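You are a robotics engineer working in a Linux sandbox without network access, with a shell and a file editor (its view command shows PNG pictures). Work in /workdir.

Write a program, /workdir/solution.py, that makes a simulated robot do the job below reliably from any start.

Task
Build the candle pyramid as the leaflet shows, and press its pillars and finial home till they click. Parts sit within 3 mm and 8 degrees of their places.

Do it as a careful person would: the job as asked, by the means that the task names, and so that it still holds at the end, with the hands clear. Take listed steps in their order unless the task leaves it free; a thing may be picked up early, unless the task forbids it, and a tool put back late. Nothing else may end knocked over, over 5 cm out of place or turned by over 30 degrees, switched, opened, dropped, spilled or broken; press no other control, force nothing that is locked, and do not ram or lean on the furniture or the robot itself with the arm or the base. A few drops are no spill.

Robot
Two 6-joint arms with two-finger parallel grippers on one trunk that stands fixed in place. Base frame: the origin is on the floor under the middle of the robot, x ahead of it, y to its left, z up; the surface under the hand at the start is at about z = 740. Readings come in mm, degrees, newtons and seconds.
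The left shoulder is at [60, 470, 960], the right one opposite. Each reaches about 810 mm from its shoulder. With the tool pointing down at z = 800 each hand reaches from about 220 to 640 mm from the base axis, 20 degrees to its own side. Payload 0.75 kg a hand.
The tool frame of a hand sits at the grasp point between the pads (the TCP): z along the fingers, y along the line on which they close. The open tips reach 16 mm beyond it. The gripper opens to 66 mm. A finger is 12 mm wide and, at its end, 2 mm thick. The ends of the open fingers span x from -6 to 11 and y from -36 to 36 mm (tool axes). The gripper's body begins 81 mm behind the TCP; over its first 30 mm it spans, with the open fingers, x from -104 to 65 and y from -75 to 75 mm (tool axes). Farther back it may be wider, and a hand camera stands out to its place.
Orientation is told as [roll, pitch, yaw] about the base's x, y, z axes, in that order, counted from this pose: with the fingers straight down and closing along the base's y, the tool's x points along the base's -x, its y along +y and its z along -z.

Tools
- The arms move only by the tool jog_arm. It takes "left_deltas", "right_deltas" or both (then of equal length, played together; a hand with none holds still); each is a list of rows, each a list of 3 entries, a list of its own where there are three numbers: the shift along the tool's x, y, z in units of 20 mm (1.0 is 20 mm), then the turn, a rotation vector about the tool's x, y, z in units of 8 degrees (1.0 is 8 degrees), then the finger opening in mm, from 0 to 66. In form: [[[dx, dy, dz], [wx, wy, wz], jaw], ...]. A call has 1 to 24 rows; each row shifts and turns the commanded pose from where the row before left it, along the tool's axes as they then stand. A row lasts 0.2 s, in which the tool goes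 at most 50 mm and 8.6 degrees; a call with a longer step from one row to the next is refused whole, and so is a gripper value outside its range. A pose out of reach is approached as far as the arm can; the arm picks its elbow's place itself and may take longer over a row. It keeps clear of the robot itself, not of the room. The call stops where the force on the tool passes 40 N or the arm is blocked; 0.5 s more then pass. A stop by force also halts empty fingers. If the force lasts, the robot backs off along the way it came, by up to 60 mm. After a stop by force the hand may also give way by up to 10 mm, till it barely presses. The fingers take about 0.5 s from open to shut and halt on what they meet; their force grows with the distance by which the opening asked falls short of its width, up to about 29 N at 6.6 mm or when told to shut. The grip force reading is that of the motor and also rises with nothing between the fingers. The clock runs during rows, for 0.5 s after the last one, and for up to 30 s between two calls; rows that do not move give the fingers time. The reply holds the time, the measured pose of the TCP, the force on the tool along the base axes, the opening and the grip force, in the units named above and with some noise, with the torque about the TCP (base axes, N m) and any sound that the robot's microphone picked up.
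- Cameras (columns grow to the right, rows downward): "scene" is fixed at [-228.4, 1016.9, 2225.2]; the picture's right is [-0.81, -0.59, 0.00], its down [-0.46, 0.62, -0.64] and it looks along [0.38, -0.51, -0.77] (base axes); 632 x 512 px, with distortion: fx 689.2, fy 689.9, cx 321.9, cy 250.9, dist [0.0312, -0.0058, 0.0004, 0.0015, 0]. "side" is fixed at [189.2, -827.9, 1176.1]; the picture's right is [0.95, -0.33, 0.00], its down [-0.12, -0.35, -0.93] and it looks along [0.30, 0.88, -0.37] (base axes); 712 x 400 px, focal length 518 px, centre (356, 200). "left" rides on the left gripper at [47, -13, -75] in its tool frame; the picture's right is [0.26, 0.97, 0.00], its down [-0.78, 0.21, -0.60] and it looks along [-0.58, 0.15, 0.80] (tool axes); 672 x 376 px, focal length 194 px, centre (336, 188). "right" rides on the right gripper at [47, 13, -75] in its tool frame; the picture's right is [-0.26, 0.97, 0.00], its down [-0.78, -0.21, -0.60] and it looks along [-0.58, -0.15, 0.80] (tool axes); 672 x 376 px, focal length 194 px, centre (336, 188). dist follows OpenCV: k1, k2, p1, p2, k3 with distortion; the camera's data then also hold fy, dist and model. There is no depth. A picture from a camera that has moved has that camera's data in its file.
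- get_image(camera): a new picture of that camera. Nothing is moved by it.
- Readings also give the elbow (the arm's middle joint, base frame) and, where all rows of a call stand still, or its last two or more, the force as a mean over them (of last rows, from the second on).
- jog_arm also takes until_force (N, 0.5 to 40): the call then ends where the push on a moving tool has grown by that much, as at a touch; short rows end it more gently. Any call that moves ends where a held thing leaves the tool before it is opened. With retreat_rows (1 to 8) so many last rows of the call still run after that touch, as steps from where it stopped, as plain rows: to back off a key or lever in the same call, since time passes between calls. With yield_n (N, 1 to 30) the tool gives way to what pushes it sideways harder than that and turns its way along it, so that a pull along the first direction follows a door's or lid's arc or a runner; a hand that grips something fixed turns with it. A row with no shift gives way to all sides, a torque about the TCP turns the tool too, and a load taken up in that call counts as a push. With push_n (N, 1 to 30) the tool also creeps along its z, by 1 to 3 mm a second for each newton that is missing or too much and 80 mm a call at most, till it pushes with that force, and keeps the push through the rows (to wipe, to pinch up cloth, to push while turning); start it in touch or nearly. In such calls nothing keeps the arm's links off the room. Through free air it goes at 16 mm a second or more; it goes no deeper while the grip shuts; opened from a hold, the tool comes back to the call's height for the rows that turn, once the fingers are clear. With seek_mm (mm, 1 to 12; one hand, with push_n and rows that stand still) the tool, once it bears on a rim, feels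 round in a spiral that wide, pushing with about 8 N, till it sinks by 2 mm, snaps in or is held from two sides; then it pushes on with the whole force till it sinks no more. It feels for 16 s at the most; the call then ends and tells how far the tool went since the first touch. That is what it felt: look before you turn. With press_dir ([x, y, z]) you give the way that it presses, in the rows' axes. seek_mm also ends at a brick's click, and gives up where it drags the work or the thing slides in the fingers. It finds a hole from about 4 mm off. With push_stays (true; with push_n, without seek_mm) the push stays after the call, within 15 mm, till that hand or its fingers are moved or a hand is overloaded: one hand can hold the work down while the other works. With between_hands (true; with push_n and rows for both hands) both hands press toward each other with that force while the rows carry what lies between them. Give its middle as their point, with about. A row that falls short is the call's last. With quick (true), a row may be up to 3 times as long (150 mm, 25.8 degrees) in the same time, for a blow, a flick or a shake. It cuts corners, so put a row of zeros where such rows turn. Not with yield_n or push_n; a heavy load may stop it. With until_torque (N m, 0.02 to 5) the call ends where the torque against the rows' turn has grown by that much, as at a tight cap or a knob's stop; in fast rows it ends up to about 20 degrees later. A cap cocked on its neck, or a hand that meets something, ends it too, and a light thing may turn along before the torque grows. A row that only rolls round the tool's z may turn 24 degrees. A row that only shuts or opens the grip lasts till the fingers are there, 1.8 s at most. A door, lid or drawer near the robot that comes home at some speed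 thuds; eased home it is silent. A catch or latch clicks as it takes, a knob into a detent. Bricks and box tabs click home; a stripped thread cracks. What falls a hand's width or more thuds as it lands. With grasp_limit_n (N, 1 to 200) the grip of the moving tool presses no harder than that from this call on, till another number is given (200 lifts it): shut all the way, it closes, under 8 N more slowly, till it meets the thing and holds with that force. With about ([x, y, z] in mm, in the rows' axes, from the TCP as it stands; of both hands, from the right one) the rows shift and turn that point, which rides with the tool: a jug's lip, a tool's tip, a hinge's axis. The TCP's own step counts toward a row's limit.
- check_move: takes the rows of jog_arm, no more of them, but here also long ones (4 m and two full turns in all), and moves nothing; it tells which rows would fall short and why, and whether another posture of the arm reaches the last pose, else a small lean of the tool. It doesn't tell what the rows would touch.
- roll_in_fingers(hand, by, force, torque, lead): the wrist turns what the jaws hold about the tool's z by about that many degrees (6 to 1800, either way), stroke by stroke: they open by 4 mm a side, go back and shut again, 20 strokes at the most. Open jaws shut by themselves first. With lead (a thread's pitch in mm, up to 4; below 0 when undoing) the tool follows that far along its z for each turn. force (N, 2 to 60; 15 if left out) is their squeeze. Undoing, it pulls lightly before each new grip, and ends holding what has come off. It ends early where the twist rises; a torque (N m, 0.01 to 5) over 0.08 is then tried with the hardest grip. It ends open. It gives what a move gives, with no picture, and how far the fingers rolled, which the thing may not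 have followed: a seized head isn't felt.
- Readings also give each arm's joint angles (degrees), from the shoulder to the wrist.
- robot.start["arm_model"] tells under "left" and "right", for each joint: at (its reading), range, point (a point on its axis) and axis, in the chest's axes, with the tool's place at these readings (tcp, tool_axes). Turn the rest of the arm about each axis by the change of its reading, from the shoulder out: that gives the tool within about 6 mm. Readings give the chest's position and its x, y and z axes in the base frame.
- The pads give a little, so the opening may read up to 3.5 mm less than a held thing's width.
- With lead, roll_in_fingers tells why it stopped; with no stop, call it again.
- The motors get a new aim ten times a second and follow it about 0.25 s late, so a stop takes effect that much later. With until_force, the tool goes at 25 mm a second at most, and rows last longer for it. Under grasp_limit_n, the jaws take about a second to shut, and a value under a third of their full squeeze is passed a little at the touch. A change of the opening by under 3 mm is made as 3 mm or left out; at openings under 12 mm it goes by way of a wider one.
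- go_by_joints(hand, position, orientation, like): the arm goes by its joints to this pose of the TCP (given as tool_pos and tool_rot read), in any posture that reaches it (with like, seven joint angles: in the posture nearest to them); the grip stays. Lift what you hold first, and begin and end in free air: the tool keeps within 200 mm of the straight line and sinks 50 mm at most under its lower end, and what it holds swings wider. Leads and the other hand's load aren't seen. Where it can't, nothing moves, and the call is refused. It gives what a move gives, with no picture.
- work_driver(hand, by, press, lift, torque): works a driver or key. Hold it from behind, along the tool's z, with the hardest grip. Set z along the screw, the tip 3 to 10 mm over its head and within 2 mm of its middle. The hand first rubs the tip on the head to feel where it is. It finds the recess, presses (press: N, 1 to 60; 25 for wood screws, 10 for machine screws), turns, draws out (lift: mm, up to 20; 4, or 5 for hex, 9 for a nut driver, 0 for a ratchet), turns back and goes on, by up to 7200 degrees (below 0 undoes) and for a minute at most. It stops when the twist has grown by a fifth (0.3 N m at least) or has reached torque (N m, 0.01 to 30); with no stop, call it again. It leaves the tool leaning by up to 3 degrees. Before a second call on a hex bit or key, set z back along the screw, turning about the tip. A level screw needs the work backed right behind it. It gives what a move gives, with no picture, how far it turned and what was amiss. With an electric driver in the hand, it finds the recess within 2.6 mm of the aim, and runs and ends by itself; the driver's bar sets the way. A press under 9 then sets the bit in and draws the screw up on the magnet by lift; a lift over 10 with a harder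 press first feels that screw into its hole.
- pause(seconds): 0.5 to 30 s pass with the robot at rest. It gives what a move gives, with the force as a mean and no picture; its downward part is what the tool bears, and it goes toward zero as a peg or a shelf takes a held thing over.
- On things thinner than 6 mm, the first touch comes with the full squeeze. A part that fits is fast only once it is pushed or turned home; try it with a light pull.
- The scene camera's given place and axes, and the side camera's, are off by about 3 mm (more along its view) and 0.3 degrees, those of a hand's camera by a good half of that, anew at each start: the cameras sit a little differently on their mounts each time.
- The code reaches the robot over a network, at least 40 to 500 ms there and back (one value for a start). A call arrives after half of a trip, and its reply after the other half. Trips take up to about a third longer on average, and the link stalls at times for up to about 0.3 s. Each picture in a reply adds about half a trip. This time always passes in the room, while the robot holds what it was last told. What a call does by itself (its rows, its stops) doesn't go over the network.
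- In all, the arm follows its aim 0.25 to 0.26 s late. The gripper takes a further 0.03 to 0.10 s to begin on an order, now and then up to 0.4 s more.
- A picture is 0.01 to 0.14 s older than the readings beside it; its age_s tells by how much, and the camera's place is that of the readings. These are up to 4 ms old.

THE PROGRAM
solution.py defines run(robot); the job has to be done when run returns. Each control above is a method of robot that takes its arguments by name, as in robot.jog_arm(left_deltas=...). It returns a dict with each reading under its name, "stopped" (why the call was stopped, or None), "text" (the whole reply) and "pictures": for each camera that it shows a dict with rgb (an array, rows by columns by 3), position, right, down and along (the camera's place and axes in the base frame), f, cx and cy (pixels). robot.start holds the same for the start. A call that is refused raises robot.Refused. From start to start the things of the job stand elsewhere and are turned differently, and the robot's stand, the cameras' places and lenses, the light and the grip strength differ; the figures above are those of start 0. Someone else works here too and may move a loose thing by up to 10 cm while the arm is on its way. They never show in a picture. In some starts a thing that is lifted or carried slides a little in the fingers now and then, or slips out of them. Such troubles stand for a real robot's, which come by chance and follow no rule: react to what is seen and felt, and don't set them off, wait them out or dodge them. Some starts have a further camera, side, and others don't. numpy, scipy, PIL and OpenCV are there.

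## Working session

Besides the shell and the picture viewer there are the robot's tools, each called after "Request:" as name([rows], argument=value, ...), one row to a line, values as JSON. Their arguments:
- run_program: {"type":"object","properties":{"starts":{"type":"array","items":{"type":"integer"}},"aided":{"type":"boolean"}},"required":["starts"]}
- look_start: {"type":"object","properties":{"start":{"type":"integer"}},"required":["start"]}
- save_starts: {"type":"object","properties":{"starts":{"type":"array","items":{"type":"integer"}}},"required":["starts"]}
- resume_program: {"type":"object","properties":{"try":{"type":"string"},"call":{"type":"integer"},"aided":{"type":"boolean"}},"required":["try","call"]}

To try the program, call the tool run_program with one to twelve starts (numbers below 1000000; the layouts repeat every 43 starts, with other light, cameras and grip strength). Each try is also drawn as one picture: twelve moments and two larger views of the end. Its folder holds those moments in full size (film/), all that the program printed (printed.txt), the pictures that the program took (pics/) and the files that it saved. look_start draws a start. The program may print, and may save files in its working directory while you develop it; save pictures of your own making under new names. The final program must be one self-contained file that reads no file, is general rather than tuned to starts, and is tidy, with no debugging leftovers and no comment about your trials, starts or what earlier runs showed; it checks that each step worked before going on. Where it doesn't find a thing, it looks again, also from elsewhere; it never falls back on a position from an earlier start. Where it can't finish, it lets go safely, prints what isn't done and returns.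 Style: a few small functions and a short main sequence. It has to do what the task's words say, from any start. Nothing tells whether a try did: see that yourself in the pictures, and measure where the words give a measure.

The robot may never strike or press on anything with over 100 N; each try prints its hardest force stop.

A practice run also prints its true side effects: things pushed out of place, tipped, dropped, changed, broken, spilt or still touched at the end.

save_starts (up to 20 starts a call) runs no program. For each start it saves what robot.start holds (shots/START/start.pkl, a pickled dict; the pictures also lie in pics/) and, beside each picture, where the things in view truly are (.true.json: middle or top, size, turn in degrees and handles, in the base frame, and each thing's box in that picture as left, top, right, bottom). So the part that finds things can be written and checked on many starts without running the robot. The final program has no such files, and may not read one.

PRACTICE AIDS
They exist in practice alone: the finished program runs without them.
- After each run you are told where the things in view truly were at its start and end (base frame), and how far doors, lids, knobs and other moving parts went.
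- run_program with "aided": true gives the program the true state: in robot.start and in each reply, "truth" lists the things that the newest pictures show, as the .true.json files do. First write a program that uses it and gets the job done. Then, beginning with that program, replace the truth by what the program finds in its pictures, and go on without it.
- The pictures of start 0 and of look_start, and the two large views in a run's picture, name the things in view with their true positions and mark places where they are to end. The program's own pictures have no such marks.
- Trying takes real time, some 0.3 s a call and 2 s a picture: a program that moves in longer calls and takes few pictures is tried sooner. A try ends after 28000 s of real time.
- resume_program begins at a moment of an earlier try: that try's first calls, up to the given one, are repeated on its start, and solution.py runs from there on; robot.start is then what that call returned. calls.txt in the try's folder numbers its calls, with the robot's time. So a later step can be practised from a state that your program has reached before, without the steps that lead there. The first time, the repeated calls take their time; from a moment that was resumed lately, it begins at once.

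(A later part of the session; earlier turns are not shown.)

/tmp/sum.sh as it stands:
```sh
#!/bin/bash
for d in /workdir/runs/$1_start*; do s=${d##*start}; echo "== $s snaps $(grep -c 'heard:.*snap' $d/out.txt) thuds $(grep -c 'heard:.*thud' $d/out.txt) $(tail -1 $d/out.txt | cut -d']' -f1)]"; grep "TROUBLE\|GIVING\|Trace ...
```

Request:
run_program(starts=[478,479,480,481,482,483,484,485,486,487,488,489])

```text
start 478: the program ran to its end; ended at 1118 s after 764 calls; force stops 1, the hardest at 41 N; side effects: none; picture: runs/027_start478/film.png
truly, at the start (base frame, mm): pyramid base middle [551.0, 45.0, 755.0], turned -87.0 degrees; turntable middle [372.0, -228.0, 769.0], turned -143.0 degrees; wooden fir middle [604.0, -292.0, 776.0], turned -88.0 degrees; toadstool middle [439.0, -328.0, 770.0], turned -135.0 degrees; snowman middle [488.0, -348.0, 774.0], turned -118.0 degrees; pyramid candle middle [527.0, -150.0, 782.0], turned -82.0 degrees; pyramid candle middle [536.0, -211.0, 782.0], turned -82.0 degrees; pyramid candle middle [544.0, -273.0, 782.0], turned -82.0 degrees; pyramid candle middle [553.0, -334.0, 782.0], turned -82.0 degrees; brass spindle middle [635.0, -327.0, 817.0], turned -82.0 degrees; yoke middle [568.0, 331.0, 761.0], turned -2.0 degrees; rotor hub middle [360.0, 244.0, 761.0], turned 132.0 degrees; vane middle [365.0, 383.0, 754.0], turned -71.0 degrees; vane middle [440.0, 441.0, 766.0], turned -92.0 degrees; vane middle [488.0, 439.0, 766.0], turned -92.0 degrees; vane middle [536.0, 437.0, 766.0], turned -92.0 degrees
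truly, at the end (base frame, mm): pyramid base middle [414.0, 29.0, 755.0], turned -73.0 degrees; turntable middle [414.0, 29.0, 777.0], turned -84.0 degrees; wooden fir middle [443.0, 20.0, 807.0], turned -52.0 degrees; toadstool middle [408.0, 60.0, 800.0], turned 179.0 degrees; snowman middle [391.0, 9.0, 804.0], turned -29.0 degrees; pyramid candle middle [342.0, 59.0, 790.0], turned -93.0 degrees; pyramid candle middle [486.0, 0.0, 790.0], turned -16.0 degrees; pyramid candle middle [372.0, -36.0, 790.0], turned -51.0 degrees; pyramid candle middle [456.0, 95.0, 790.0], turned -76.0 degrees; brass spindle middle [414.0, 29.0, 846.0], turned -31.0 degrees; yoke middle [414.0, 29.0, 875.0], turned -73.0 degrees; rotor hub middle [415.0, 28.0, 914.0], turned -141.0 degrees; vane middle [406.0, 87.0, 924.0], turned 99.0 degrees; vane middle [471.0, 6.0, 922.0], turned -21.0 degrees; vane middle [368.0, -10.0, 923.0], turned -141.0 degrees; vane middle [424.0, -32.0, 922.0], turned -81.0 degrees
Setback with the click of finial 1: it didn't click.
Setback with the click of finial 1: it didn't click.
The pyramid is built.
ok 1118.1

start 479: the program ran to its end; ended at 1144 s after 745 calls; force stops 0; side effects: none; picture: runs/027_start479/film.png
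truly, at the start (base frame, mm): pyramid base middle [551.0, -55.0, 755.0], turned -91.0 degrees; turntable middle [363.0, -253.0, 769.0], turned -106.0 degrees; wooden fir middle [354.0, -361.0, 768.0], turned -62.0 degrees; toadstool middle [452.0, -365.0, 770.0], turned 133.0 degrees; snowman middle [487.0, -408.0, 774.0], turned -177.0 degrees; pyramid candle middle [545.0, -240.0, 782.0], turned -90.0 degrees; pyramid candle middle [545.0, -302.0, 782.0], turned -90.0 degrees; pyramid candle middle [545.0, -364.0, 782.0], turned -90.0 degrees; pyramid candle middle [545.0, -426.0, 782.0], turned -90.0 degrees; brass spindle middle [627.0, -430.0, 817.0], turned -90.0 degrees; yoke middle [581.0, 222.0, 761.0], turned 6.0 degrees; rotor hub middle [402.0, 170.0, 762.0], turned 85.0 degrees; vane middle [348.0, 384.0, 747.0], turned -127.0 degrees; vane middle [439.0, 313.0, 766.0], turned -84.0 degrees; vane middle [486.0, 318.0, 766.0], turned -84.0 degrees; vane middle [534.0, 323.0, 766.0], turned -84.0 degrees
truly, at the end (base frame, mm): pyramid base middle [408.0, -18.0, 755.0], turned -65.0 degrees; turntable middle [408.0, -18.0, 777.0], turned -139.0 degrees; wooden fir middle [416.0, -48.0, 806.0], turned -105.0 degrees; toadstool middle [429.0, 4.0, 800.0], turned 110.0 degrees; snowman middle [378.0, -10.0, 804.0], turned -169.0 degrees; pyramid candle middle [440.0, 53.0, 790.0], turned -88.0 degrees; pyramid candle middle [483.0, -37.0, 790.0], turned -96.0 degrees; pyramid candle middle [332.0, 2.0, 790.0], turned -75.0 degrees; pyramid candle middle [375.0, -89.0, 790.0], turned -46.0 degrees; brass spindle middle [408.0, -18.0, 846.0], turned 63.0 degrees; yoke middle [408.0, -18.0, 875.0], turned -65.0 degrees; rotor hub middle [409.0, -18.0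, 914.0], turned -136.0 degrees; vane middle [467.0, -34.0, 922.0], turned -16.0 degrees; vane middle [366.0, -60.0, 924.0], turned -136.0 degrees; vane middle [395.0, 40.0, 923.0], turned 104.0 degrees; vane middle [452.0, 24.0, 922.0], turned 44.0 degrees
Setback with the base: it didn't stay where it was put.
Setback with turntable 1: stopped in row 1 (right hand): the held thing left the tool; the commanded pose is now the measured one.
The pyramid is built.
ok 1143.5

start 480: the program ran to its end; ended at 1124 s after 733 calls; force stops 0; side effects: none; picture: runs/027_start480/film.png
truly, at the start (base frame, mm): pyramid base middle [482.0, 101.0, 755.0], turned 28.0 degrees; turntable middle [317.0, -141.0, 769.0], turned 95.0 degrees; wooden fir middle [315.0, -254.0, 776.0], turned 91.0 degrees; toadstool middle [410.0, -282.0, 770.0], turned -123.0 degrees; snowman middle [525.0, -181.0, 774.0], turned -118.0 degrees; pyramid candle middle [494.0, -91.0, 782.0], turned -92.0 degrees; pyramid candle middle [491.0, -153.0, 782.0], turned -92.0 degrees; pyramid candle middle [489.0, -215.0, 782.0], turned -92.0 degrees; pyramid candle middle [486.0, -277.0, 782.0], turned -92.0 degrees; brass spindle middle [568.0, -284.0, 817.0], turned -92.0 degrees; yoke middle [520.0, 365.0, 761.0], turned 0.0 degrees; rotor hub middle [329.0, 304.0, 762.0], turned -60.0 degrees; vane middle [320.0, 476.0, 752.0], turned -69.0 degrees; vane middle [388.0, 470.0, 766.0], turned -90.0 degrees; vane middle [436.0, 470.0, 766.0], turned -90.0 degrees; vane middle [484.0, 470.0, 766.0], turned -90.0 degrees
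truly, at the end (base frame, mm): pyramid base middle [359.0, 59.0, 755.0], turned -24.0 degrees; turntable middle [359.0, 59.0, 777.0], turned 64.0 degrees; wooden fir middle [389.0, 64.0, 806.0], turned -166.0 degrees; toadstool middle [339.0, 83.0, 800.0], turned -11.0 degrees; snowman middle [348.0, 30.0, 804.0], turned -5.0 degrees; pyramid candle middle [337.0, 134.0, 790.0], turned -39.0 degrees; pyramid candle middle [380.0, -17.0, 790.0], turned -95.0 degrees; pyramid candle middle [289.0, 24.0, 790.0], turned 24.0 degrees; pyramid candle middle [429.0, 93.0, 790.0], turned -19.0 degrees; brass spindle middle [359.0, 59.0, 846.0], turned -9.0 degrees; yoke middle [359.0, 59.0, 875.0], turned -24.0 degrees; rotor hub middle [360.0, 59.0, 914.0], turned -81.0 degrees; vane middle [313.0, 21.0, 923.0], turned -141.0 degrees; vane middle [304.0, 81.0, 924.0], turned 159.0 degrees; vane middle [370.0, -1.0, 923.0], turned -81.0 degrees; vane middle [407.0, 96.0, 923.0], turned 39.0 degrees
Setback with the base: it didn't stay where it was put.
Setback with vane 6: the hands can't meet.
Setback with vane 6: out of reach.
Setback with vane 6: it didn't stay where it was put.
Setback with finial 1: it didn't stay in its place.
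The pyramid is built.
ok 1123.6

start 481: the program ran to its end; ended at 1026 s after 621 calls; force stops 0; side effects: none; picture: runs/027_start481/film.png
truly, at the start (base frame, mm): pyramid base middle [489.0, -25.0, 755.0], turned -166.0 degrees; turntable middle [344.0, -238.0, 769.0], turned 2.0 degrees; wooden fir middle [532.0, -302.0, 776.0], turned -4.0 degrees; toadstool middle [439.0, -473.0, 762.0], turned -62.0 degrees; snowman middle [370.0, -369.0, 774.0], turned -71.0 degrees; pyramid candle middle [495.0, -240.0, 782.0], turned -90.0 degrees; pyramid candle middle [495.0, -302.0, 782.0], turned -90.0 degrees; pyramid candle middle [495.0, -364.0, 782.0], turned -90.0 degrees; pyramid candle middle [495.0, -426.0, 782.0], turned -90.0 degrees; brass spindle middle [577.0, -430.0, 817.0], turned -90.0 degrees; yoke middle [520.0, 229.0, 761.0], turned 7.0 degrees; rotor hub middle [329.0, 170.0, 762.0], turned -63.0 degrees; vane middle [328.0, 312.0, 766.0], turned -83.0 degrees; vane middle [376.0, 318.0, 766.0], turned -83.0 degrees; vane middle [424.0, 323.0, 766.0], turned -83.0 degrees; vane middle [471.0, 329.0, 766.0], turned -83.0 degrees
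truly, at the end (base frame, mm): pyramid base middle [353.0, -17.0, 755.0], turned 148.0 degrees; turntable middle [353.0, -17.0, 777.0], turned -52.0 degrees; wooden fir middle [383.0, -10.0, 806.0], turned 39.0 degrees; toadstool middle [332.0, 6.0, 800.0], turned 84.0 degrees; snowman middle [343.0, -46.0, 804.0], turned -115.0 degrees; pyramid candle middle [342.0, 60.0, 790.0], turned -93.0 degrees; pyramid candle middle [427.0, 7.0, 790.0], turned -1.0 degrees; pyramid candle middle [363.0, -95.0, 790.0], turned -39.0 degrees; pyramid candle middle [278.0, -41.0, 790.0], turned 14.0 degrees; brass spindle middle [353.0, -17.0, 846.0], turned -31.0 degrees; yoke middle [353.0, -17.0, 875.0], turned -32.0 degrees; rotor hub middle [354.0, -17.0, 914.0], turned -57.0 degrees; vane middle [322.0, 34.0, 924.0], turned 123.0 degrees; vane middle [414.0, -14.0, 922.0], turned 3.0 degrees; vane middle [382.0, 37.0, 923.0], turned 63.0 degrees; vane middle [387.0, -68.0, 923.0], turned -57.0 degrees
The pyramid is built.
ok 1025.7

start 482: the program ran to its end; ended at 998 s after 664 calls; force stops 0; side effects: none; picture: runs/027_start482/film.png
truly, at the start (base frame, mm): pyramid base middle [553.0, 52.0, 755.0], turned 51.0 degrees; turntable middle [440.0, -175.0, 769.0], turned -92.0 degrees; wooden fir middle [391.0, -352.0, 776.0], turned -147.0 degrees; toadstool middle [511.0, -357.0, 770.0], turned -1.0 degrees; snowman middle [431.0, -276.0, 774.0], turned 78.0 degrees; pyramid candle middle [561.0, -144.0, 782.0], turned -92.0 degrees; pyramid candle middle [559.0, -206.0, 782.0], turned -92.0 degrees; pyramid candle middle [557.0, -268.0, 782.0], turned -92.0 degrees; pyramid candle middle [555.0, -330.0, 782.0], turned -92.0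 degrees; brass spindle middle [637.0, -336.0, 817.0], turned -92.0 degrees; yoke middle [571.0, 315.0, 761.0], turned 8.0 degrees; rotor hub middle [383.0, 292.0, 762.0], turned -152.0 degrees; vane middle [378.0, 394.0, 766.0], turned -82.0 degrees; vane middle [425.0, 401.0, 766.0], turned -82.0 degrees; vane middle [473.0, 407.0, 766.0], turned -82.0 degrees; vane middle [520.0, 414.0, 766.0], turned -82.0 degrees
truly, at the end (base frame, mm): pyramid base middle [409.0, 31.0, 755.0], turned -40.0 degrees; turntable middle [409.0, 31.0, 777.0], turned -27.0 degrees; wooden fir middle [381.0, 43.0, 807.0], turned -56.0 degrees; toadstool middle [413.0, 1.0, 801.0], turned -27.0 degrees; snowman middle [434.0, 50.0, 804.0], turned 162.0 degrees; pyramid candle middle [332.0, 18.0, 790.0], turned -66.0 degrees; pyramid candle middle [408.0, -47.0, 790.0], turned -63.0 degrees; pyramid candle middle [486.0, 44.0, 790.0], turned -6.0 degrees; pyramid candle middle [410.0, 109.0, 790.0], turned -5.0 degrees; brass spindle middle [410.0, 31.0, 846.0], turned -30.0 degrees; yoke middle [410.0, 31.0, 875.0], turned -40.0 degrees; rotor hub middle [411.0, 31.0, 914.0], turned -46.0 degrees; vane middle [394.0, -27.0, 923.0], turned -106.0 degrees; vane middle [470.0, 46.0, 922.0], turned 14.0 degrees; vane middle [453.0, -12.0, 922.0], turned -46.0 degrees; vane middle [353.0, 17.0, 924.0], turned -166.0 degrees
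Setback with the base: out of reach.
The pyramid is built.
ok 998.0

start 483: the program ran to its end; ended at 1171 s after 672 calls; force stops 0; side effects: none; picture: runs/027_start483/film.png
truly, at the start (base frame, mm): pyramid base middle [555.0, 65.0, 755.0], turned -84.0 degrees; turntable middle [428.0, -119.0, 769.0], turned 170.0 degrees; wooden fir middle [371.0, -338.0, 776.0], turned 89.0 degrees; toadstool middle [460.0, -299.0, 770.0], turned -16.0 degrees; snowman middle [424.0, -253.0, 774.0], turned 131.0 degrees; pyramid candle middle [545.0, -137.0, 782.0], turned -94.0 degrees; pyramid candle middle [541.0, -199.0, 782.0], turned -94.0 degrees; pyramid candle middle [536.0, -260.0, 782.0], turned -94.0 degrees; pyramid candle middle [532.0, -322.0, 782.0], turned -94.0 degrees; brass spindle middle [614.0, -332.0, 817.0], turned -94.0 degrees; yoke middle [568.0, 322.0, 761.0], turned 0.0 degrees; rotor hub middle [387.0, 268.0, 762.0], turned -80.0 degrees; vane middle [372.0, 432.0, 758.0], turned 40.0 degrees; vane middle [436.0, 427.0, 766.0], turned -90.0 degrees; vane middle [484.0, 427.0, 766.0], turned -90.0 degrees; vane middle [532.0, 427.0, 766.0], turned -90.0 degrees
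truly, at the end (base frame, mm): pyramid base middle [416.0, 80.0, 755.0], turned -39.0 degrees; turntable middle [416.0, 80.0, 777.0], turned -143.0 degrees; wooden fir middle [423.0, 50.0, 806.0], turned -173.0 degrees; toadstool middle [439.0, 100.0, 800.0], turned 76.0 degrees; snowman middle [387.0, 89.0, 804.0], turned -134.0 degrees; pyramid candle middle [339.0, 64.0, 790.0], turned -51.0 degrees; pyramid candle middle [418.0, 2.0, 790.0], turned -53.0 degrees; pyramid candle middle [493.0, 95.0, 790.0], turned 7.0 degrees; pyramid candle middle [415.0, 158.0, 790.0], turned 8.0 degrees; brass spindle middle [416.0, 79.0, 846.0], turned -21.0 degrees; yoke middle [416.0, 79.0, 875.0], turned -39.0 degrees; rotor hub middle [417.0, 79.0, 914.0], turned -82.0 degrees; vane middle [408.0, 138.0, 923.0], turned 98.0 degrees; vane middle [370.0, 41.0, 923.0], turned -141.0 degrees; vane middle [473.0, 56.0, 923.0], turned -22.0 degrees; vane middle [464.0, 116.0, 923.0], turned 38.0 degrees
The pyramid is built.
ok 1170.5

start 484: the program ran to its end; ended at 934 s after 670 calls; force stops 0; side effects: none; picture: runs/027_start484/film.png
truly, at the start (base frame, mm): pyramid base middle [534.0, 48.0, 755.0], turned -103.0 degrees; turntable middle [369.0, -148.0, 769.0], turned -98.0 degrees; wooden fir middle [368.0, -275.0, 776.0], turned 20.0 degrees; toadstool middle [513.0, -481.0, 750.0], turned 56.0 degrees; snowman middle [449.0, -249.0, 774.0], turned 13.0 degrees; pyramid candle middle [546.0, -149.0, 782.0], turned -94.0 degrees; pyramid candle middle [542.0, -210.0, 782.0], turned -94.0 degrees; pyramid candle middle [537.0, -272.0, 782.0], turned -94.0 degrees; pyramid candle middle [533.0, -334.0, 782.0], turned -94.0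 degrees; brass spindle middle [614.0, -344.0, 817.0], turned -94.0 degrees; yoke middle [591.0, 322.0, 761.0], turned -2.0 degrees; rotor hub middle [650.0, 223.0, 761.0], turned 83.0 degrees; vane middle [343.0, 244.0, 750.0], turned -103.0 degrees; vane middle [365.0, 481.0, 750.0], turned 83.0 degrees; vane middle [510.0, 429.0, 766.0], turned -92.0 degrees; vane middle [558.0, 428.0, 766.0], turned -92.0 degrees
truly, at the end (base frame, mm): pyramid base middle [415.0, 54.0, 755.0], turned -72.0 degrees; turntable middle [415.0, 54.0, 777.0], turned -151.0 degrees; wooden fir middle [417.0, 23.0, 806.0], turned -7.0 degrees; toadstool middle [441.0, 71.0, 800.0], turned 57.0 degrees; snowman middle [388.0, 68.0, 804.0], turned -13.0 degrees; pyramid candle middle [343.0, 83.0, 790.0], turned -87.0 degrees; pyramid candle middle [488.0, 25.0, 790.0], turned -110.0 degrees; pyramid candle middle [374.0, -12.0, 790.0], turned -80.0 degrees; pyramid candle middle [457.0, 120.0, 790.0], turned 62.0 degrees; brass spindle middle [415.0, 53.0, 846.0], turned -47.0 degrees; yoke middle [415.0, 54.0, 875.0], turned -72.0 degrees; rotor hub middle [416.0, 52.0, 914.0], turned 97.0 degrees; vane middle [360.0, 76.0, 923.0], turned 157.0 degrees; vane middle [463.0, 89.0, 923.0], turned 37.0 degrees; vane middle [408.0, 112.0, 924.0], turned 97.0 degrees; vane middle [471.0, 29.0, 923.0], turned -23.0 degrees
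Setback with vane 5: its stand came along.
Setback with finial 1: out of reach.
The pyramid is built.
ok 934.3

start 485: the program ran to its end; ended at 1161 s after 762 calls; force stops 0; side effects: none; picture: runs/027_start485/film.png
truly, at the start (base frame, mm): pyramid base middle [495.0, 42.0, 755.0], turned -95.0 degrees; turntable middle [361.0, -169.0, 769.0], turned -171.0 degrees; wooden fir middle [324.0, -300.0, 776.0], turned 33.0 degrees; toadstool middle [372.0, -420.0, 770.0], turned -123.0 degrees; snowman middle [397.0, -295.0, 774.0], turned 13.0 degrees; pyramid candle middle [505.0, -208.0, 782.0], turned -92.0 degrees; pyramid candle middle [502.0, -270.0, 782.0], turned -92.0 degrees; pyramid candle middle [500.0, -332.0, 782.0], turned -92.0 degrees; pyramid candle middle [498.0, -394.0, 782.0], turned -92.0 degrees; brass spindle middle [580.0, -401.0, 817.0], turned -92.0 degrees; yoke middle [527.0, 285.0, 761.0], turned -3.0 degrees; rotor hub middle [333.0, 217.0, 762.0], turned -72.0 degrees; vane middle [325.0, 294.0, 754.0], turned -6.0 degrees; vane middle [400.0, 396.0, 766.0], turned -93.0 degrees; vane middle [448.0, 394.0, 766.0], turned -93.0 degrees; vane middle [496.0, 391.0, 766.0], turned -93.0 degrees
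truly, at the end (base frame, mm): pyramid base middle [368.0, 43.0, 755.0], turned -48.0 degrees; turntable middle [368.0, 43.0, 777.0], turned 174.0 degrees; wooden fir middle [353.0, 70.0, 807.0], turned 147.0 degrees; toadstool middle [352.0, 16.0, 800.0], turned 20.0 degrees; snowman middle [399.0, 42.0, 804.0], turned 112.0 degrees; pyramid candle middle [446.0, 46.0, 790.0], turned -48.0 degrees; pyramid candle middle [379.0, 120.0, 790.0], turned -104.0 degrees; pyramid candle middle [290.0, 40.0, 790.0], turned -16.0 degrees; pyramid candle middle [358.0, -35.0, 790.0], turned -20.0 degrees; brass spindle middle [369.0, 42.0, 846.0], turned 25.0 degrees; yoke middle [368.0, 42.0, 875.0], turned -48.0 degrees; rotor hub middle [369.0, 42.0, 914.0], turned 97.0 degrees; vane middle [321.0, 6.0, 923.0], turned -143.0 degrees; vane middle [362.0, 101.0, 924.0], turned 97.0 degrees; vane middle [377.0, -18.0, 922.0], turned -83.0 degrees; vane middle [425.0, 18.0, 922.0], turned -23.0 degrees
Setback with vane 6: the hands can't meet.
Setback with vane 6: it isn't where it was.
The pyramid is built.
ok 1160.6

start 486: the program ran to its end; ended at 1160 s after 757 calls; force stops 0; side effects: none; picture: runs/027_start486/film.png
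truly, at the start (base frame, mm): pyramid base middle [575.0, 69.0, 755.0], turned -92.0 degrees; turntable middle [382.0, -217.0, 769.0], turned 14.0 degrees; wooden fir middle [647.0, -209.0, 776.0], turned 128.0 degrees; toadstool middle [471.0, -359.0, 770.0], turned -122.0 degrees; snowman middle [482.0, -297.0, 774.0], turned -14.0 degrees; pyramid candle middle [563.0, -146.0, 782.0], turned -94.0 degrees; pyramid candle middle [559.0, -208.0, 782.0], turned -94.0 degrees; pyramid candle middle [555.0, -270.0, 782.0], turned -94.0 degrees; pyramid candle middle [551.0, -332.0, 782.0], turned -94.0 degrees; brass spindle middle [633.0, -341.0, 817.0], turned -94.0 degrees; yoke middle [576.0, 330.0, 761.0], turned -6.0 degrees; rotor hub middle [409.0, 283.0, 762.0], turned -24.0 degrees; vane middle [408.0, 453.0, 766.0], turned -96.0 degrees; vane middle [456.0, 448.0, 766.0], turned -96.0 degrees; vane middle [503.0, 443.0, 766.0], turned -96.0 degrees; vane middle [551.0, 438.0, 766.0], turned -96.0 degrees
truly, at the end (base frame, mm): pyramid base middle [406.0, 28.0, 755.0], turned -48.0 degrees; turntable middle [406.0, 28.0, 777.0], turned -29.0 degrees; wooden fir middle [409.0, -3.0, 806.0], turned -87.0 degrees; toadstool middle [431.0, 46.0, 801.0], turned -142.0 degrees; snowman middle [378.0, 40.0, 804.0], turned -23.0 degrees; pyramid candle middle [484.0, 30.0, 790.0], turned -93.0 degrees; pyramid candle middle [328.0, 25.0, 790.0], turned -69.0 degrees; pyramid candle middle [394.0, -49.0, 790.0], turned -69.0 degrees; pyramid candle middle [417.0, 105.0, 790.0], turned -109.0 degrees; brass spindle middle [406.0, 27.0, 846.0], turned -66.0 degrees; yoke middle [406.0, 27.0, 875.0], turned -48.0 degrees; rotor hub middle [405.0, 26.0, 914.0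], turned -133.0 degrees; vane middle [347.0, 39.0, 923.0], turned 167.0 degrees; vane middle [447.0, 70.0, 924.0], turned 47.0 degrees; vane middle [364.0, -18.0, 923.0], turned -133.0 degrees; vane middle [464.0, 12.0, 923.0], turned -13.0 degrees
Setback with the base: out of reach.
Setback with finial 1: it isn't where it was.
The pyramid is built.
ok 1160.3

start 487: the program ran to its end; ended at 1018 s after 656 calls; force stops 0; side effects: none; picture: runs/027_start487/film.png
truly, at the start (base frame, mm): pyramid base middle [536.0, 42.0, 755.0], turned -86.0 degrees; turntable middle [390.0, -134.0, 769.0], turned -16.0 degrees; wooden fir middle [364.0, -362.0, 776.0], turned 67.0 degrees; toadstool middle [465.0, -323.0, 770.0], turned 133.0 degrees; snowman middle [480.0, -372.0, 766.0], turned 117.0 degrees; pyramid candle middle [528.0, -138.0, 782.0], turned -90.0 degrees; pyramid candle middle [528.0, -200.0, 782.0], turned -90.0 degrees; pyramid candle middle [528.0, -262.0, 782.0], turned -90.0 degrees; pyramid candle middle [528.0, -324.0, 782.0], turned -90.0 degrees; brass spindle middle [611.0, -328.0, 817.0], turned -90.0 degrees; yoke middle [585.0, 329.0, 761.0], turned -5.0 degrees; rotor hub middle [427.0, 349.0, 762.0], turned -128.0 degrees; vane middle [414.0, 449.0, 766.0], turned -95.0 degrees; vane middle [462.0, 445.0, 766.0], turned -95.0 degrees; vane middle [510.0, 441.0, 766.0], turned -95.0 degrees; vane middle [558.0, 436.0, 766.0], turned -95.0 degrees
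truly, at the end (base frame, mm): pyramid base middle [413.0, 73.0, 755.0], turned -71.0 degrees; turntable middle [412.0, 73.0, 777.0], turned -65.0 degrees; wooden fir middle [444.0, 73.0, 806.0], turned 34.0 degrees; toadstool middle [397.0, 100.0, 800.0], turned 122.0 degrees; snowman middle [397.0, 47.0, 804.0], turned 99.0 degrees; pyramid candle middle [339.0, 101.0, 790.0], turned -94.0 degrees; pyramid candle middle [485.0, 45.0, 790.0], turned -116.0 degrees; pyramid candle middle [372.0, 7.0, 790.0], turned -82.0 degrees; pyramid candle middle [453.0, 140.0, 790.0], turned 31.0 degrees; brass spindle middle [413.0, 74.0, 846.0], turned -11.0 degrees; yoke middle [413.0, 73.0, 875.0], turned -71.0 degrees; rotor hub middle [414.0, 73.0, 914.0], turned -144.0 degrees; vane middle [365.0, 38.0, 923.0], turned -144.0 degrees; vane middle [469.0, 49.0, 923.0], turned -24.0 degrees; vane middle [408.0, 133.0, 923.0], turned 96.0 degrees; vane middle [462.0, 109.0, 923.0], turned 36.0 degrees
Setback with finial 1: it isn't where it was.
The pyramid is built.
ok 1017.5

start 488: the program ran to its end; ended at 1087 s after 725 calls; force stops 0; side effects: none; picture: runs/027_start488/film.png
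truly, at the start (base frame, mm): pyramid base middle [565.0, 21.0, 755.0], turned -177.0 degrees; turntable middle [395.0, -246.0, 769.0], turned -19.0 degrees; wooden fir middle [397.0, -471.0, 768.0], turned 96.0 degrees; toadstool middle [494.0, -442.0, 770.0], turned 127.0 degrees; snowman middle [451.0, -354.0, 774.0], turned 43.0 degrees; pyramid candle middle [545.0, -240.0, 782.0], turned -90.0 degrees; pyramid candle middle [545.0, -302.0, 782.0], turned -90.0 degrees; pyramid candle middle [545.0, -364.0, 782.0], turned -90.0 degrees; pyramid candle middle [545.0, -426.0, 782.0], turned -90.0 degrees; brass spindle middle [627.0, -430.0, 817.0], turned -90.0 degrees; yoke middle [588.0, 236.0, 761.0], turned -1.0 degrees; rotor hub middle [422.0, 224.0, 762.0], turned -32.0 degrees; vane middle [366.0, 356.0, 750.0], turned 53.0 degrees; vane middle [458.0, 344.0, 766.0], turned -91.0 degrees; vane middle [506.0, 343.0, 766.0], turned -91.0 degrees; vane middle [554.0, 342.0, 766.0], turned -91.0 degrees
truly, at the end (base frame, mm): pyramid base middle [406.0, 27.0, 755.0], turned 156.0 degrees; turntable middle [406.0, 27.0, 777.0], turned 92.0 degrees; wooden fir middle [431.0, 46.0, 807.0], turned -118.0 degrees; toadstool middle [377.0, 39.0, 801.0], turned -124.0 degrees; snowman middle [410.0, -3.0, 804.0], turned 167.0 degrees; pyramid candle middle [385.0, 103.0, 790.0], turned -6.0 degrees; pyramid candle middle [427.0, -48.0, 790.0], turned -17.0 degrees; pyramid candle middle [335.0, -7.0, 790.0], turned -24.0 degrees; pyramid candle middle [476.0, 61.0, 790.0], turned 12.0 degrees; brass spindle middle [406.0, 27.0, 846.0], turned -38.0 degrees; yoke middle [406.0, 27.0, 875.0], turned -24.0 degrees; rotor hub middle [407.0, 26.0, 914.0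], turned -20.0 degrees; vane middle [397.0, 85.0, 924.0], turned 100.0 degrees; vane middle [453.0, 64.0, 923.0], turned 40.0 degrees; vane middle [361.0, -13.0, 923.0], turned -140.0 degrees; vane middle [417.0, -33.0, 922.0], turned -80.0 degrees
The pyramid is built.
ok 1087.3

start 489: the program ran to its end; ended at 929 s after 620 calls; force stops 0; side effects: none; picture: runs/027_start489/film.png
truly, at the start (base frame, mm): pyramid base middle [542.0, 47.0, 755.0], turned -1.0 degrees; turntable middle [366.0, -157.0, 769.0], turned 62.0 degrees; wooden fir middle [377.0, -352.0, 776.0], turned 21.0 degrees; toadstool middle [435.0, -290.0, 770.0], turned -174.0 degrees; snowman middle [486.0, -359.0, 774.0], turned -152.0 degrees; pyramid candle middle [527.0, -138.0, 782.0], turned -86.0 degrees; pyramid candle middle [531.0, -200.0, 782.0], turned -86.0 degrees; pyramid candle middle [536.0, -261.0, 782.0], turned -86.0 degrees; pyramid candle middle [540.0, -323.0, 782.0], turned -86.0 degrees; brass spindle middle [622.0, -322.0, 817.0], turned -86.0 degrees; yoke middle [583.0, 321.0, 761.0], turned -2.0 degrees; rotor hub middle [382.0, 329.0, 762.0], turned 117.0 degrees; vane middle [407.0, 432.0, 766.0], turned -92.0 degrees; vane middle [455.0, 431.0, 766.0], turned -92.0 degrees; vane middle [503.0, 429.0, 766.0], turned -92.0 degrees; vane middle [551.0, 427.0, 766.0], turned -92.0 degrees
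truly, at the end (base frame, mm): pyramid base middle [414.0, 40.0, 755.0], turned -42.0 degrees; turntable middle [414.0, 40.0, 777.0], turned 117.0 degrees; wooden fir middle [429.0, 67.0, 806.0], turned -26.0 degrees; toadstool middle [383.0, 39.0, 801.0], turned 150.0 degrees; snowman middle [430.0, 13.0, 804.0], turned -142.0 degrees; pyramid candle middle [337.0, 29.0, 790.0], turned -68.0 degrees; pyramid candle middle [411.0, -39.0, 790.0], turned -90.0 degrees; pyramid candle middle [491.0, 51.0, 790.0], turned -102.0 degrees; pyramid candle middle [417.0, 118.0, 790.0], turned 6.0 degrees; brass spindle middle [414.0, 39.0, 846.0], turned -45.0 degrees; yoke middle [415.0, 39.0, 875.0], turned -42.0 degrees; rotor hub middle [415.0, 38.0, 914.0], turned 159.0 degrees; vane middle [359.0, 60.0, 924.0], turned 159.0 degrees; vane middle [424.0, -21.0, 922.0], turned -81.0 degrees; vane middle [406.0, 98.0, 924.0], turned 99.0 degrees; vane middle [471.0, 16.0, 922.0], turned -21.0 degrees
The pyramid is built.
ok 928.9
```

```bash
cd /workdir; W=90 bash /tmp/sum.sh 027; cat /tmp/ends.py; python3 /tmp/ends.py 027
```

```text
== 478 snaps 3 thuds 0 [762 1113 5603]
719 the click of finial 1 it didn't click;735 the click of finial 1 it didn't click;
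== 479 snaps 3 thuds 0 [743 1138 5500]
85 the base it didn't stay where it was put;122 turntable 1 stopped in row 1 (right hand): the held thing left the tool; the commanded;
== 480 snaps 3 thuds 0 [731 1119 5493]
35 the base it didn't stay where it was put;526 vane 6 the hands can't meet;610 vane 6 out of reach;620 vane 6 it didn't stay where it was put;704 finial 1 it didn't stay in its place;
== 481 snaps 3 thuds 0 [619 1020 5072]

== 482 snaps 3 thuds 0 [662 993 4949]
27 the base out of reach;
== 483 snaps 3 thuds 0 [670 1166 5605]

== 484 snaps 3 thuds 0 [668 930 4768]
501 vane 5 its stand came along;585 finial 1 out of reach;
== 485 snaps 3 thuds 0 [762 1161 5782]
589 vane 6 the hands can't meet;603 vane 6 it isn't where it was;
== 486 snaps 3 thuds 0 [755 1155 5845]
27 the base out of reach;667 finial 1 it isn't where it was;
== 487 snaps 3 thuds 0 [654 1013 4937]
574 finial 1 it isn't where it was;
== 488 snaps 3 thuds 0 [723 1083 5362]

== 489 snaps 3 thuds 0 [618 924 4718]

import sys,glob,cv2,json,numpy as np
sys.path.insert(0,'/tmp')
from pp import calls
run=sys.argv[1];ims=[]
for d in sorted(glob.glob(f'/workdir/runs/{run}_start*')):
    f=sorted(glob.glob(d+'/film/*.png'))[-1];im=cv2.imread(f)
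    C=calls(d.split('/')[-1]);ks=sorted(C)
    row=[]
    for c in (ks[-5],ks[-2]):
        p=cv2.imread(C[c]);row.append(p[20:290,186:486])
    row=np.hstack(row);cv2.putText(row,d.split('start')[1],(5,20),0,.7,(0,255,255),2);ims.append(row)
while len(ims)%3: ims.append(0*ims[0])
cv2.imwrite('/workdir/v/a.png',np.vstack([np.hstack(ims[i:i+3]) for i in range(0,len(ims),3)]))
```

View /workdir/v/a.png

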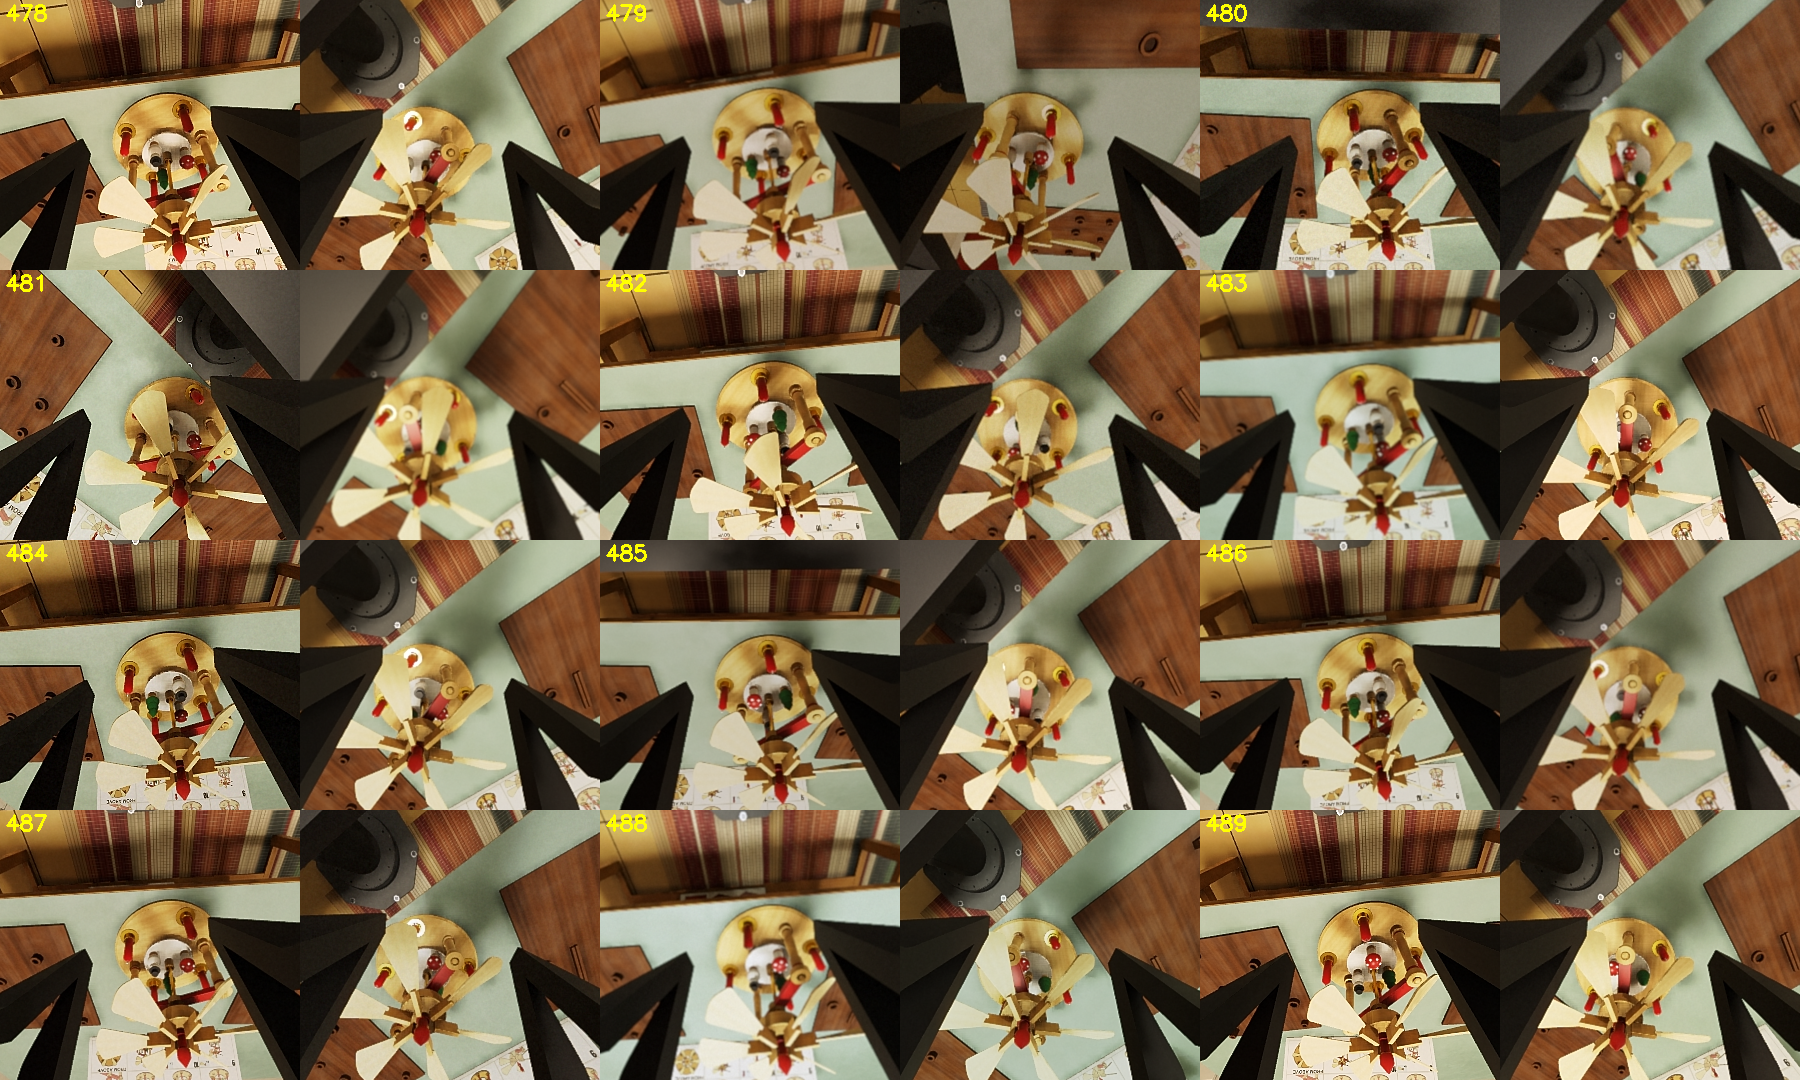

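```bash
cd /workdir; cat /tmp/lg; awk -F'[][ ]+' '$2>=695' runs/027_start478/out.txt | grep -v "^\[[0-9 ]*\] *doubted" | cut -c1-230 | head -90
```

```text
#!/bin/bash
# lg run start from to [extra filter]
awk -v a=$3 -v b=$4 '{n=substr($1,2)+0; if(n>=a&&n<=b) print}' /workdir/runs/$1_start$2/out.txt | grep -v "None stops so far: [0-9]*$${5:+\\|$5}" | sed 's/^\[\([0-9]*\) [0-9]* [0-9]*\]/\1/;s/  */ /g;s/\[ /[/g;s/ \]/]/g;s/\(0\.[0-9][0-9]\)[0-9]*/\1/g' | cut -c1-${W:-170}
[695 999 5033]   at [0. 0. 4.] [-0.68 -0.24 -0.41 -0.08  0.1  -0.15] [-1.5  3.4 -0.9]
[696 999 5035] moved? finial 70.0 0.35 -> 0.32  [-0.09 -0.52  0.51  0.86  0.26 -0.27]
[696 999 5035]   held (72, 0.3522362448943365) [-0.02 -0.01 -0.01  0.02 -0.03 -0.01] 14.4 (154, 0.37096091088543814)
[697 1002 5044]   at [0.  0.  3.6] [-0.71  0.13 -1.1   0.16  0.21  0.06] [-5.2  6.6 -2.4]
[698 1003 5048]   at [0.  0.  3.2] [ 0.32 -0.34 -0.64  0.03 -0.07  0.09] [ 5.1 -7.6  0.6]
[699 1004 5054]   at [ 0.  0. -4.] [ 0.03 -0.    0.04  0.03 -0.07  0.04] [ 5.6 -7.8  1.5]
[700 1006 5067]   at [  0.    0.  -11.5] [ 0.66 -1.13  4.83 -0.59 -0.32  0.15] [ 2.9 -4.4 12.5]
[703 1010 5093]   left (67, 0.46954182465608374) True
[703 1010 5093] SITS finial [-0.08  0.03  1.48  0.2 ]
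[703 1010 5093] STEP the click of finial 1
[703 1010 5093] PRESS finial left 1.77 [-0.02 -0.24 -0.97] [-54.  35.  54.   7.  78.  71.]
[705 1014 5106]   near finial (59, 0.4754879314055946) [  7.75  -4.65 -34.01  -0.15   0.03  -0.34]
[707 1017 5116]   near finial (64, 0.37984267408950767) [  2.89  -1.77 -15.31   0.14   0.05   0.  ]
[707 1017 5116] moved? finial 57.0 0.38 -> 0.45  [ 2.81 -0.7   0.32 -0.96 -4.42 -0.77]
[708 1020 5123]   close [ 0.08  0.02 -0.69  0.06  0.16 -0.11]
[709 1021 5137]   width 5.4 8.824622655197459
[710 1023 5149]   push 8 bend [-0.    0.99  0.71 -0.09  0.64 -0.  ] force [ 2.6 -3.5 15. ] moved [ 1.5   1.01 -0.21  0.02 -0.15 -0.1 ] dq [ 0.16 -0.05  0.14  0.06 -0.19  0.25] 5.7
[711 1024 5164]   push 14 bend [-0.    1.73  1.24 -0.16  1.11 -0.  ] force [-1.1  2.5 20.8] moved [-0.98  4.45 -0.51  0.78  0.43  0.09] dq [ 0.15 -0.3   0.45  0.1   0.73  0.12] 6.0
[712 1026 5178]   push 20 bend [-0.    2.47  1.77 -0.22  1.59  0.  ] force [ 0.4  1.6 26.8] moved [-0.66  3.96 -0.62  0.59  0.33  0.2 ] dq [ 0.15 -0.34  0.5   0.1   0.5  -0.01] 6.0
[713 1027 5191]   push 25 bend [-0.    3.08  2.22 -0.28  1.99  0.  ] force [-0.1  1.  30. ] moved [-0.46  3.95 -0.62  0.58  0.32  0.2 ] dq [ 0.17 -0.3   0.42  0.09  0.54  0.01] 6.3
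[714 1029 5201]   push 30 bend [-0.    3.7   2.66 -0.34  2.39  0.  ] force [-2.5  4.9 34.1] moved [-0.35  3.75 -0.83  0.59  0.33  0.3 ] dq [ 0.16 -0.23  0.34  0.12  0.57 -0.1 ] 6.6
[715 1030 5212]   push 34 bend [-0.    4.19  3.02 -0.38  2.71  0.  ] force [-2.4  5.2 38.1] moved [ 0.38  2.66 -1.02  0.38  0.21  0.1 ] dq [ 0.18 -0.11  0.16  0.03  0.38  0.11] 6.6
[719 1035 5255] SITS finial [-0.19 -0.    1.18  0.22]
[719 1035 5255] TROUBLE the click of finial 1 it didn't click
[719 1035 5255] STEP the click of finial 1
[719 1035 5255] PRESS finial left 1.77 [-0.16 -0.19 -0.97] [-50.  36.  53.  -3.  79. -69.]
[721 1041 5271]   near finial (52, 0.502990785688096) [  3.27  -8.27 -33.27   0.26  -0.13   0.17]
[723 1043 5277]   near finial (56, 0.4569512619424098) [  2.35  -3.85 -14.36   0.12  -0.2    0.1 ]
[724 1045 5285]   close [-0.5  -1.17 -1.05  0.19 -0.15  0.08]
[725 1047 5294]   close [-0.14  0.17  0.43  0.1   0.23 -0.02]
[726 1048 5305]   width 6.0 9.02372516392495
[727 1049 5317]   push 8 bend [-0.    0.99  0.71  0.12  0.62 -0.  ] force [-0.3  0.7 13.8] moved [-1.63  1.4  -0.9  -0.03  0.1   0.12] dq [-0.01 -0.54  1.1  -0.07 -0.53 -0.08] 6.3
[728 1051 5327]   push 14 bend [-0.    1.73  1.24  0.2   1.08 -0.  ] force [-2.4  3.2 18.5] moved [-1.78  2.38 -1.11  0.49  0.4   0.01] dq [ 0.02 -0.22  0.32  0.03  0.53 -0.04] 6.6
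[729 1052 5340]   push 20 bend [-0.    2.47  1.77  0.29  1.55 -0.  ] force [-0.7  0.9 26.4] moved [-1.77  1.88 -1.29  0.36  0.46  0.01] dq [ 0.03 -0.17  0.25 -0.11  0.49 -0.02] 6.9
[730 1054 5352]   push 25 bend [-0.    3.08  2.21  0.36  1.94 -0.  ] force [-2.5  3.3 31.5] moved [-1.28  2.08 -1.48  0.34  0.45 -0.29] dq [ 0.11 -0.12  0.16 -0.2   0.55  0.37] 7.2
[731 1055 5364]   push 30 bend [-0.    3.7   2.65  0.43  2.32 -0.  ] force [-0.7  1.5 37.5] moved [-1.28  2.19 -1.58  0.35  0.45 -0.19] dq [ 0.11 -0.14  0.19 -0.18  0.54  0.26] 7.2
[732 1057 5378] >> stopped in row 4 (left hand): the force on the tool passed its limit at 41 N (the readings are from after the stop); the commanded pose is now the measured one stopped in row 4 (left hand): the force on the tool
[734 1060 5393]   astray [-0.07 -0.05  0.59  0.49  0.04 -0.28]
[735 1060 5395] SITS finial [0.1  0.17 0.9  0.27]
[735 1060 5395] TROUBLE the click of finial 1 it didn't click
[735 1060 5395] STEP the click of finial 1
[735 1060 5395] PRESS finial left 1.97 [-0.13 -0.2  -0.97] [-52.  34.  56.  -0.  77. 102.]
[737 1067 5414]   near finial (56, 0.49098791472947884) [  6.66  -7.65 -36.66  -0.07   0.22   0.33]
[739 1070 5425]   near finial (62, 0.36615762183404044) [  2.82  -0.51 -17.65   0.32   0.21   0.33]
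[739 1070 5426] moved? finial 58.0 0.37 -> 0.49 YES [ 2.37 -1.86  0.51 -2.61 -3.09 -0.46]
[739 1070 5426]   aside [-2.64 -5.27  1.31]
[741 1074 5438]   close [ 1.27 -3.16  0.76  0.56  0.06 -0.63]
[742 1076 5451]   close [-0.38 -1.33  1.5   0.27  0.01 -0.43]
[743 1078 5464]   width 5.4 9.548767082703193
[744 1079 5477]   push 8 bend [-0.    0.99  0.72  0.17  0.7  -0.  ] force [-2.4  3.4 12.6] moved [-1.43  1.36 -0.78  0.36  0.4  -0.03] dq [ 0.01 -0.05  0.14 -0.05  0.44 -0.03] 5.1
[745 1080 5488]   push 14 bend [-0.    1.73  1.26  0.3   1.23 -0.  ] force [ 0.1  0.2 18. ] moved [-1.33  1.46 -1.18  0.45  0.44 -0.04] dq [ 0.01  0.03 -0.09 -0.02  0.68 -0.05] 4.8
[746 1082 5498] >> None heard: snap
[746 1082 5498]   push 20 bend [-0.    2.47  1.8   0.42  1.76 -0.  ] force [ 2.3 -1.8 27.6] moved [-1.33  1.65 -2.36  0.49  0.57 -0.14] dq [ 0.06  0.11 -0.09 -0.13  0.74  0.1 ] 4.5
[750 1086 5531] SITS finial [ 2.38 -1.65  1.15  4.66]
[762 1113 5603] INSPECT [('turntable', array([0.65, 0.71, 0.59, 0.64, 0.62])), ('hub', array([0.57, 0.65, 0.56, 0.58, 0.52])), ('vane', array([0.51, 0.6 , 0.72, 0.47, 0.53])), ('vane', array([0.5 , 0.8 , 0.6 , 0.54, 0.55])), ('van
[762 1113 5603] SITS turntable [ 0.02  0.18 -0.82  0.21]
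[762 1113 5603] SITS hub [-0.95 -1.09  1.12  1.22]
[762 1113 5603] SITS vane [ 0.48 -0.05  0.24  2.91]
[762 1113 5603] SITS vane [0.55 0.23 0.06 2.3 ]
[762 1113 5603] SITS vane [0.48 0.07 0.33 2.49]
[762 1113 5603] SITS vane [ 0.53 -0.06  0.09  2.15]
[762 1113 5603] SITS vane [ 0.7   0.04 -0.07  2.35]
[762 1113 5603] SITS vane [0.49 0.22 0.08 2.02]
[762 1113 5603] SITS fir [-0.19 -0.03  0.62  0.43]
[762 1113 5603] SITS toadstool [ 0.37 -0.12  0.26  0.63]
[762 1113 5603] SITS snowman [ 0.07 -0.01  0.44  0.06]
[762 1113 5603] SITS finial [ 1.77 -0.98  1.03  3.19]
[762 1113 5603] SITS candle [ 0.11  0.27 -0.71  0.22]
[762 1113 5603] SITS candle [-0.59  0.11 -1.23  0.42]
[762 1113 5603] SITS candle [ 0.08  0.17 -0.9   0.36]
[762 1113 5603] SITS candle [-0.6   0.15 -1.23  0.41]
[762 1113 5603] SITS pillar [-0.48  0.18  0.02  0.63]
[762 1113 5603] SITS pillar [ 0.35 -0.14  0.07  0.43]
[762 1113 5603] SITS spindle [ 1.68 -0.5   0.49  1.12]
[762 1113 5603] SITS yoke [ 0.37 -0.09 -0.48  3.3 ]
```

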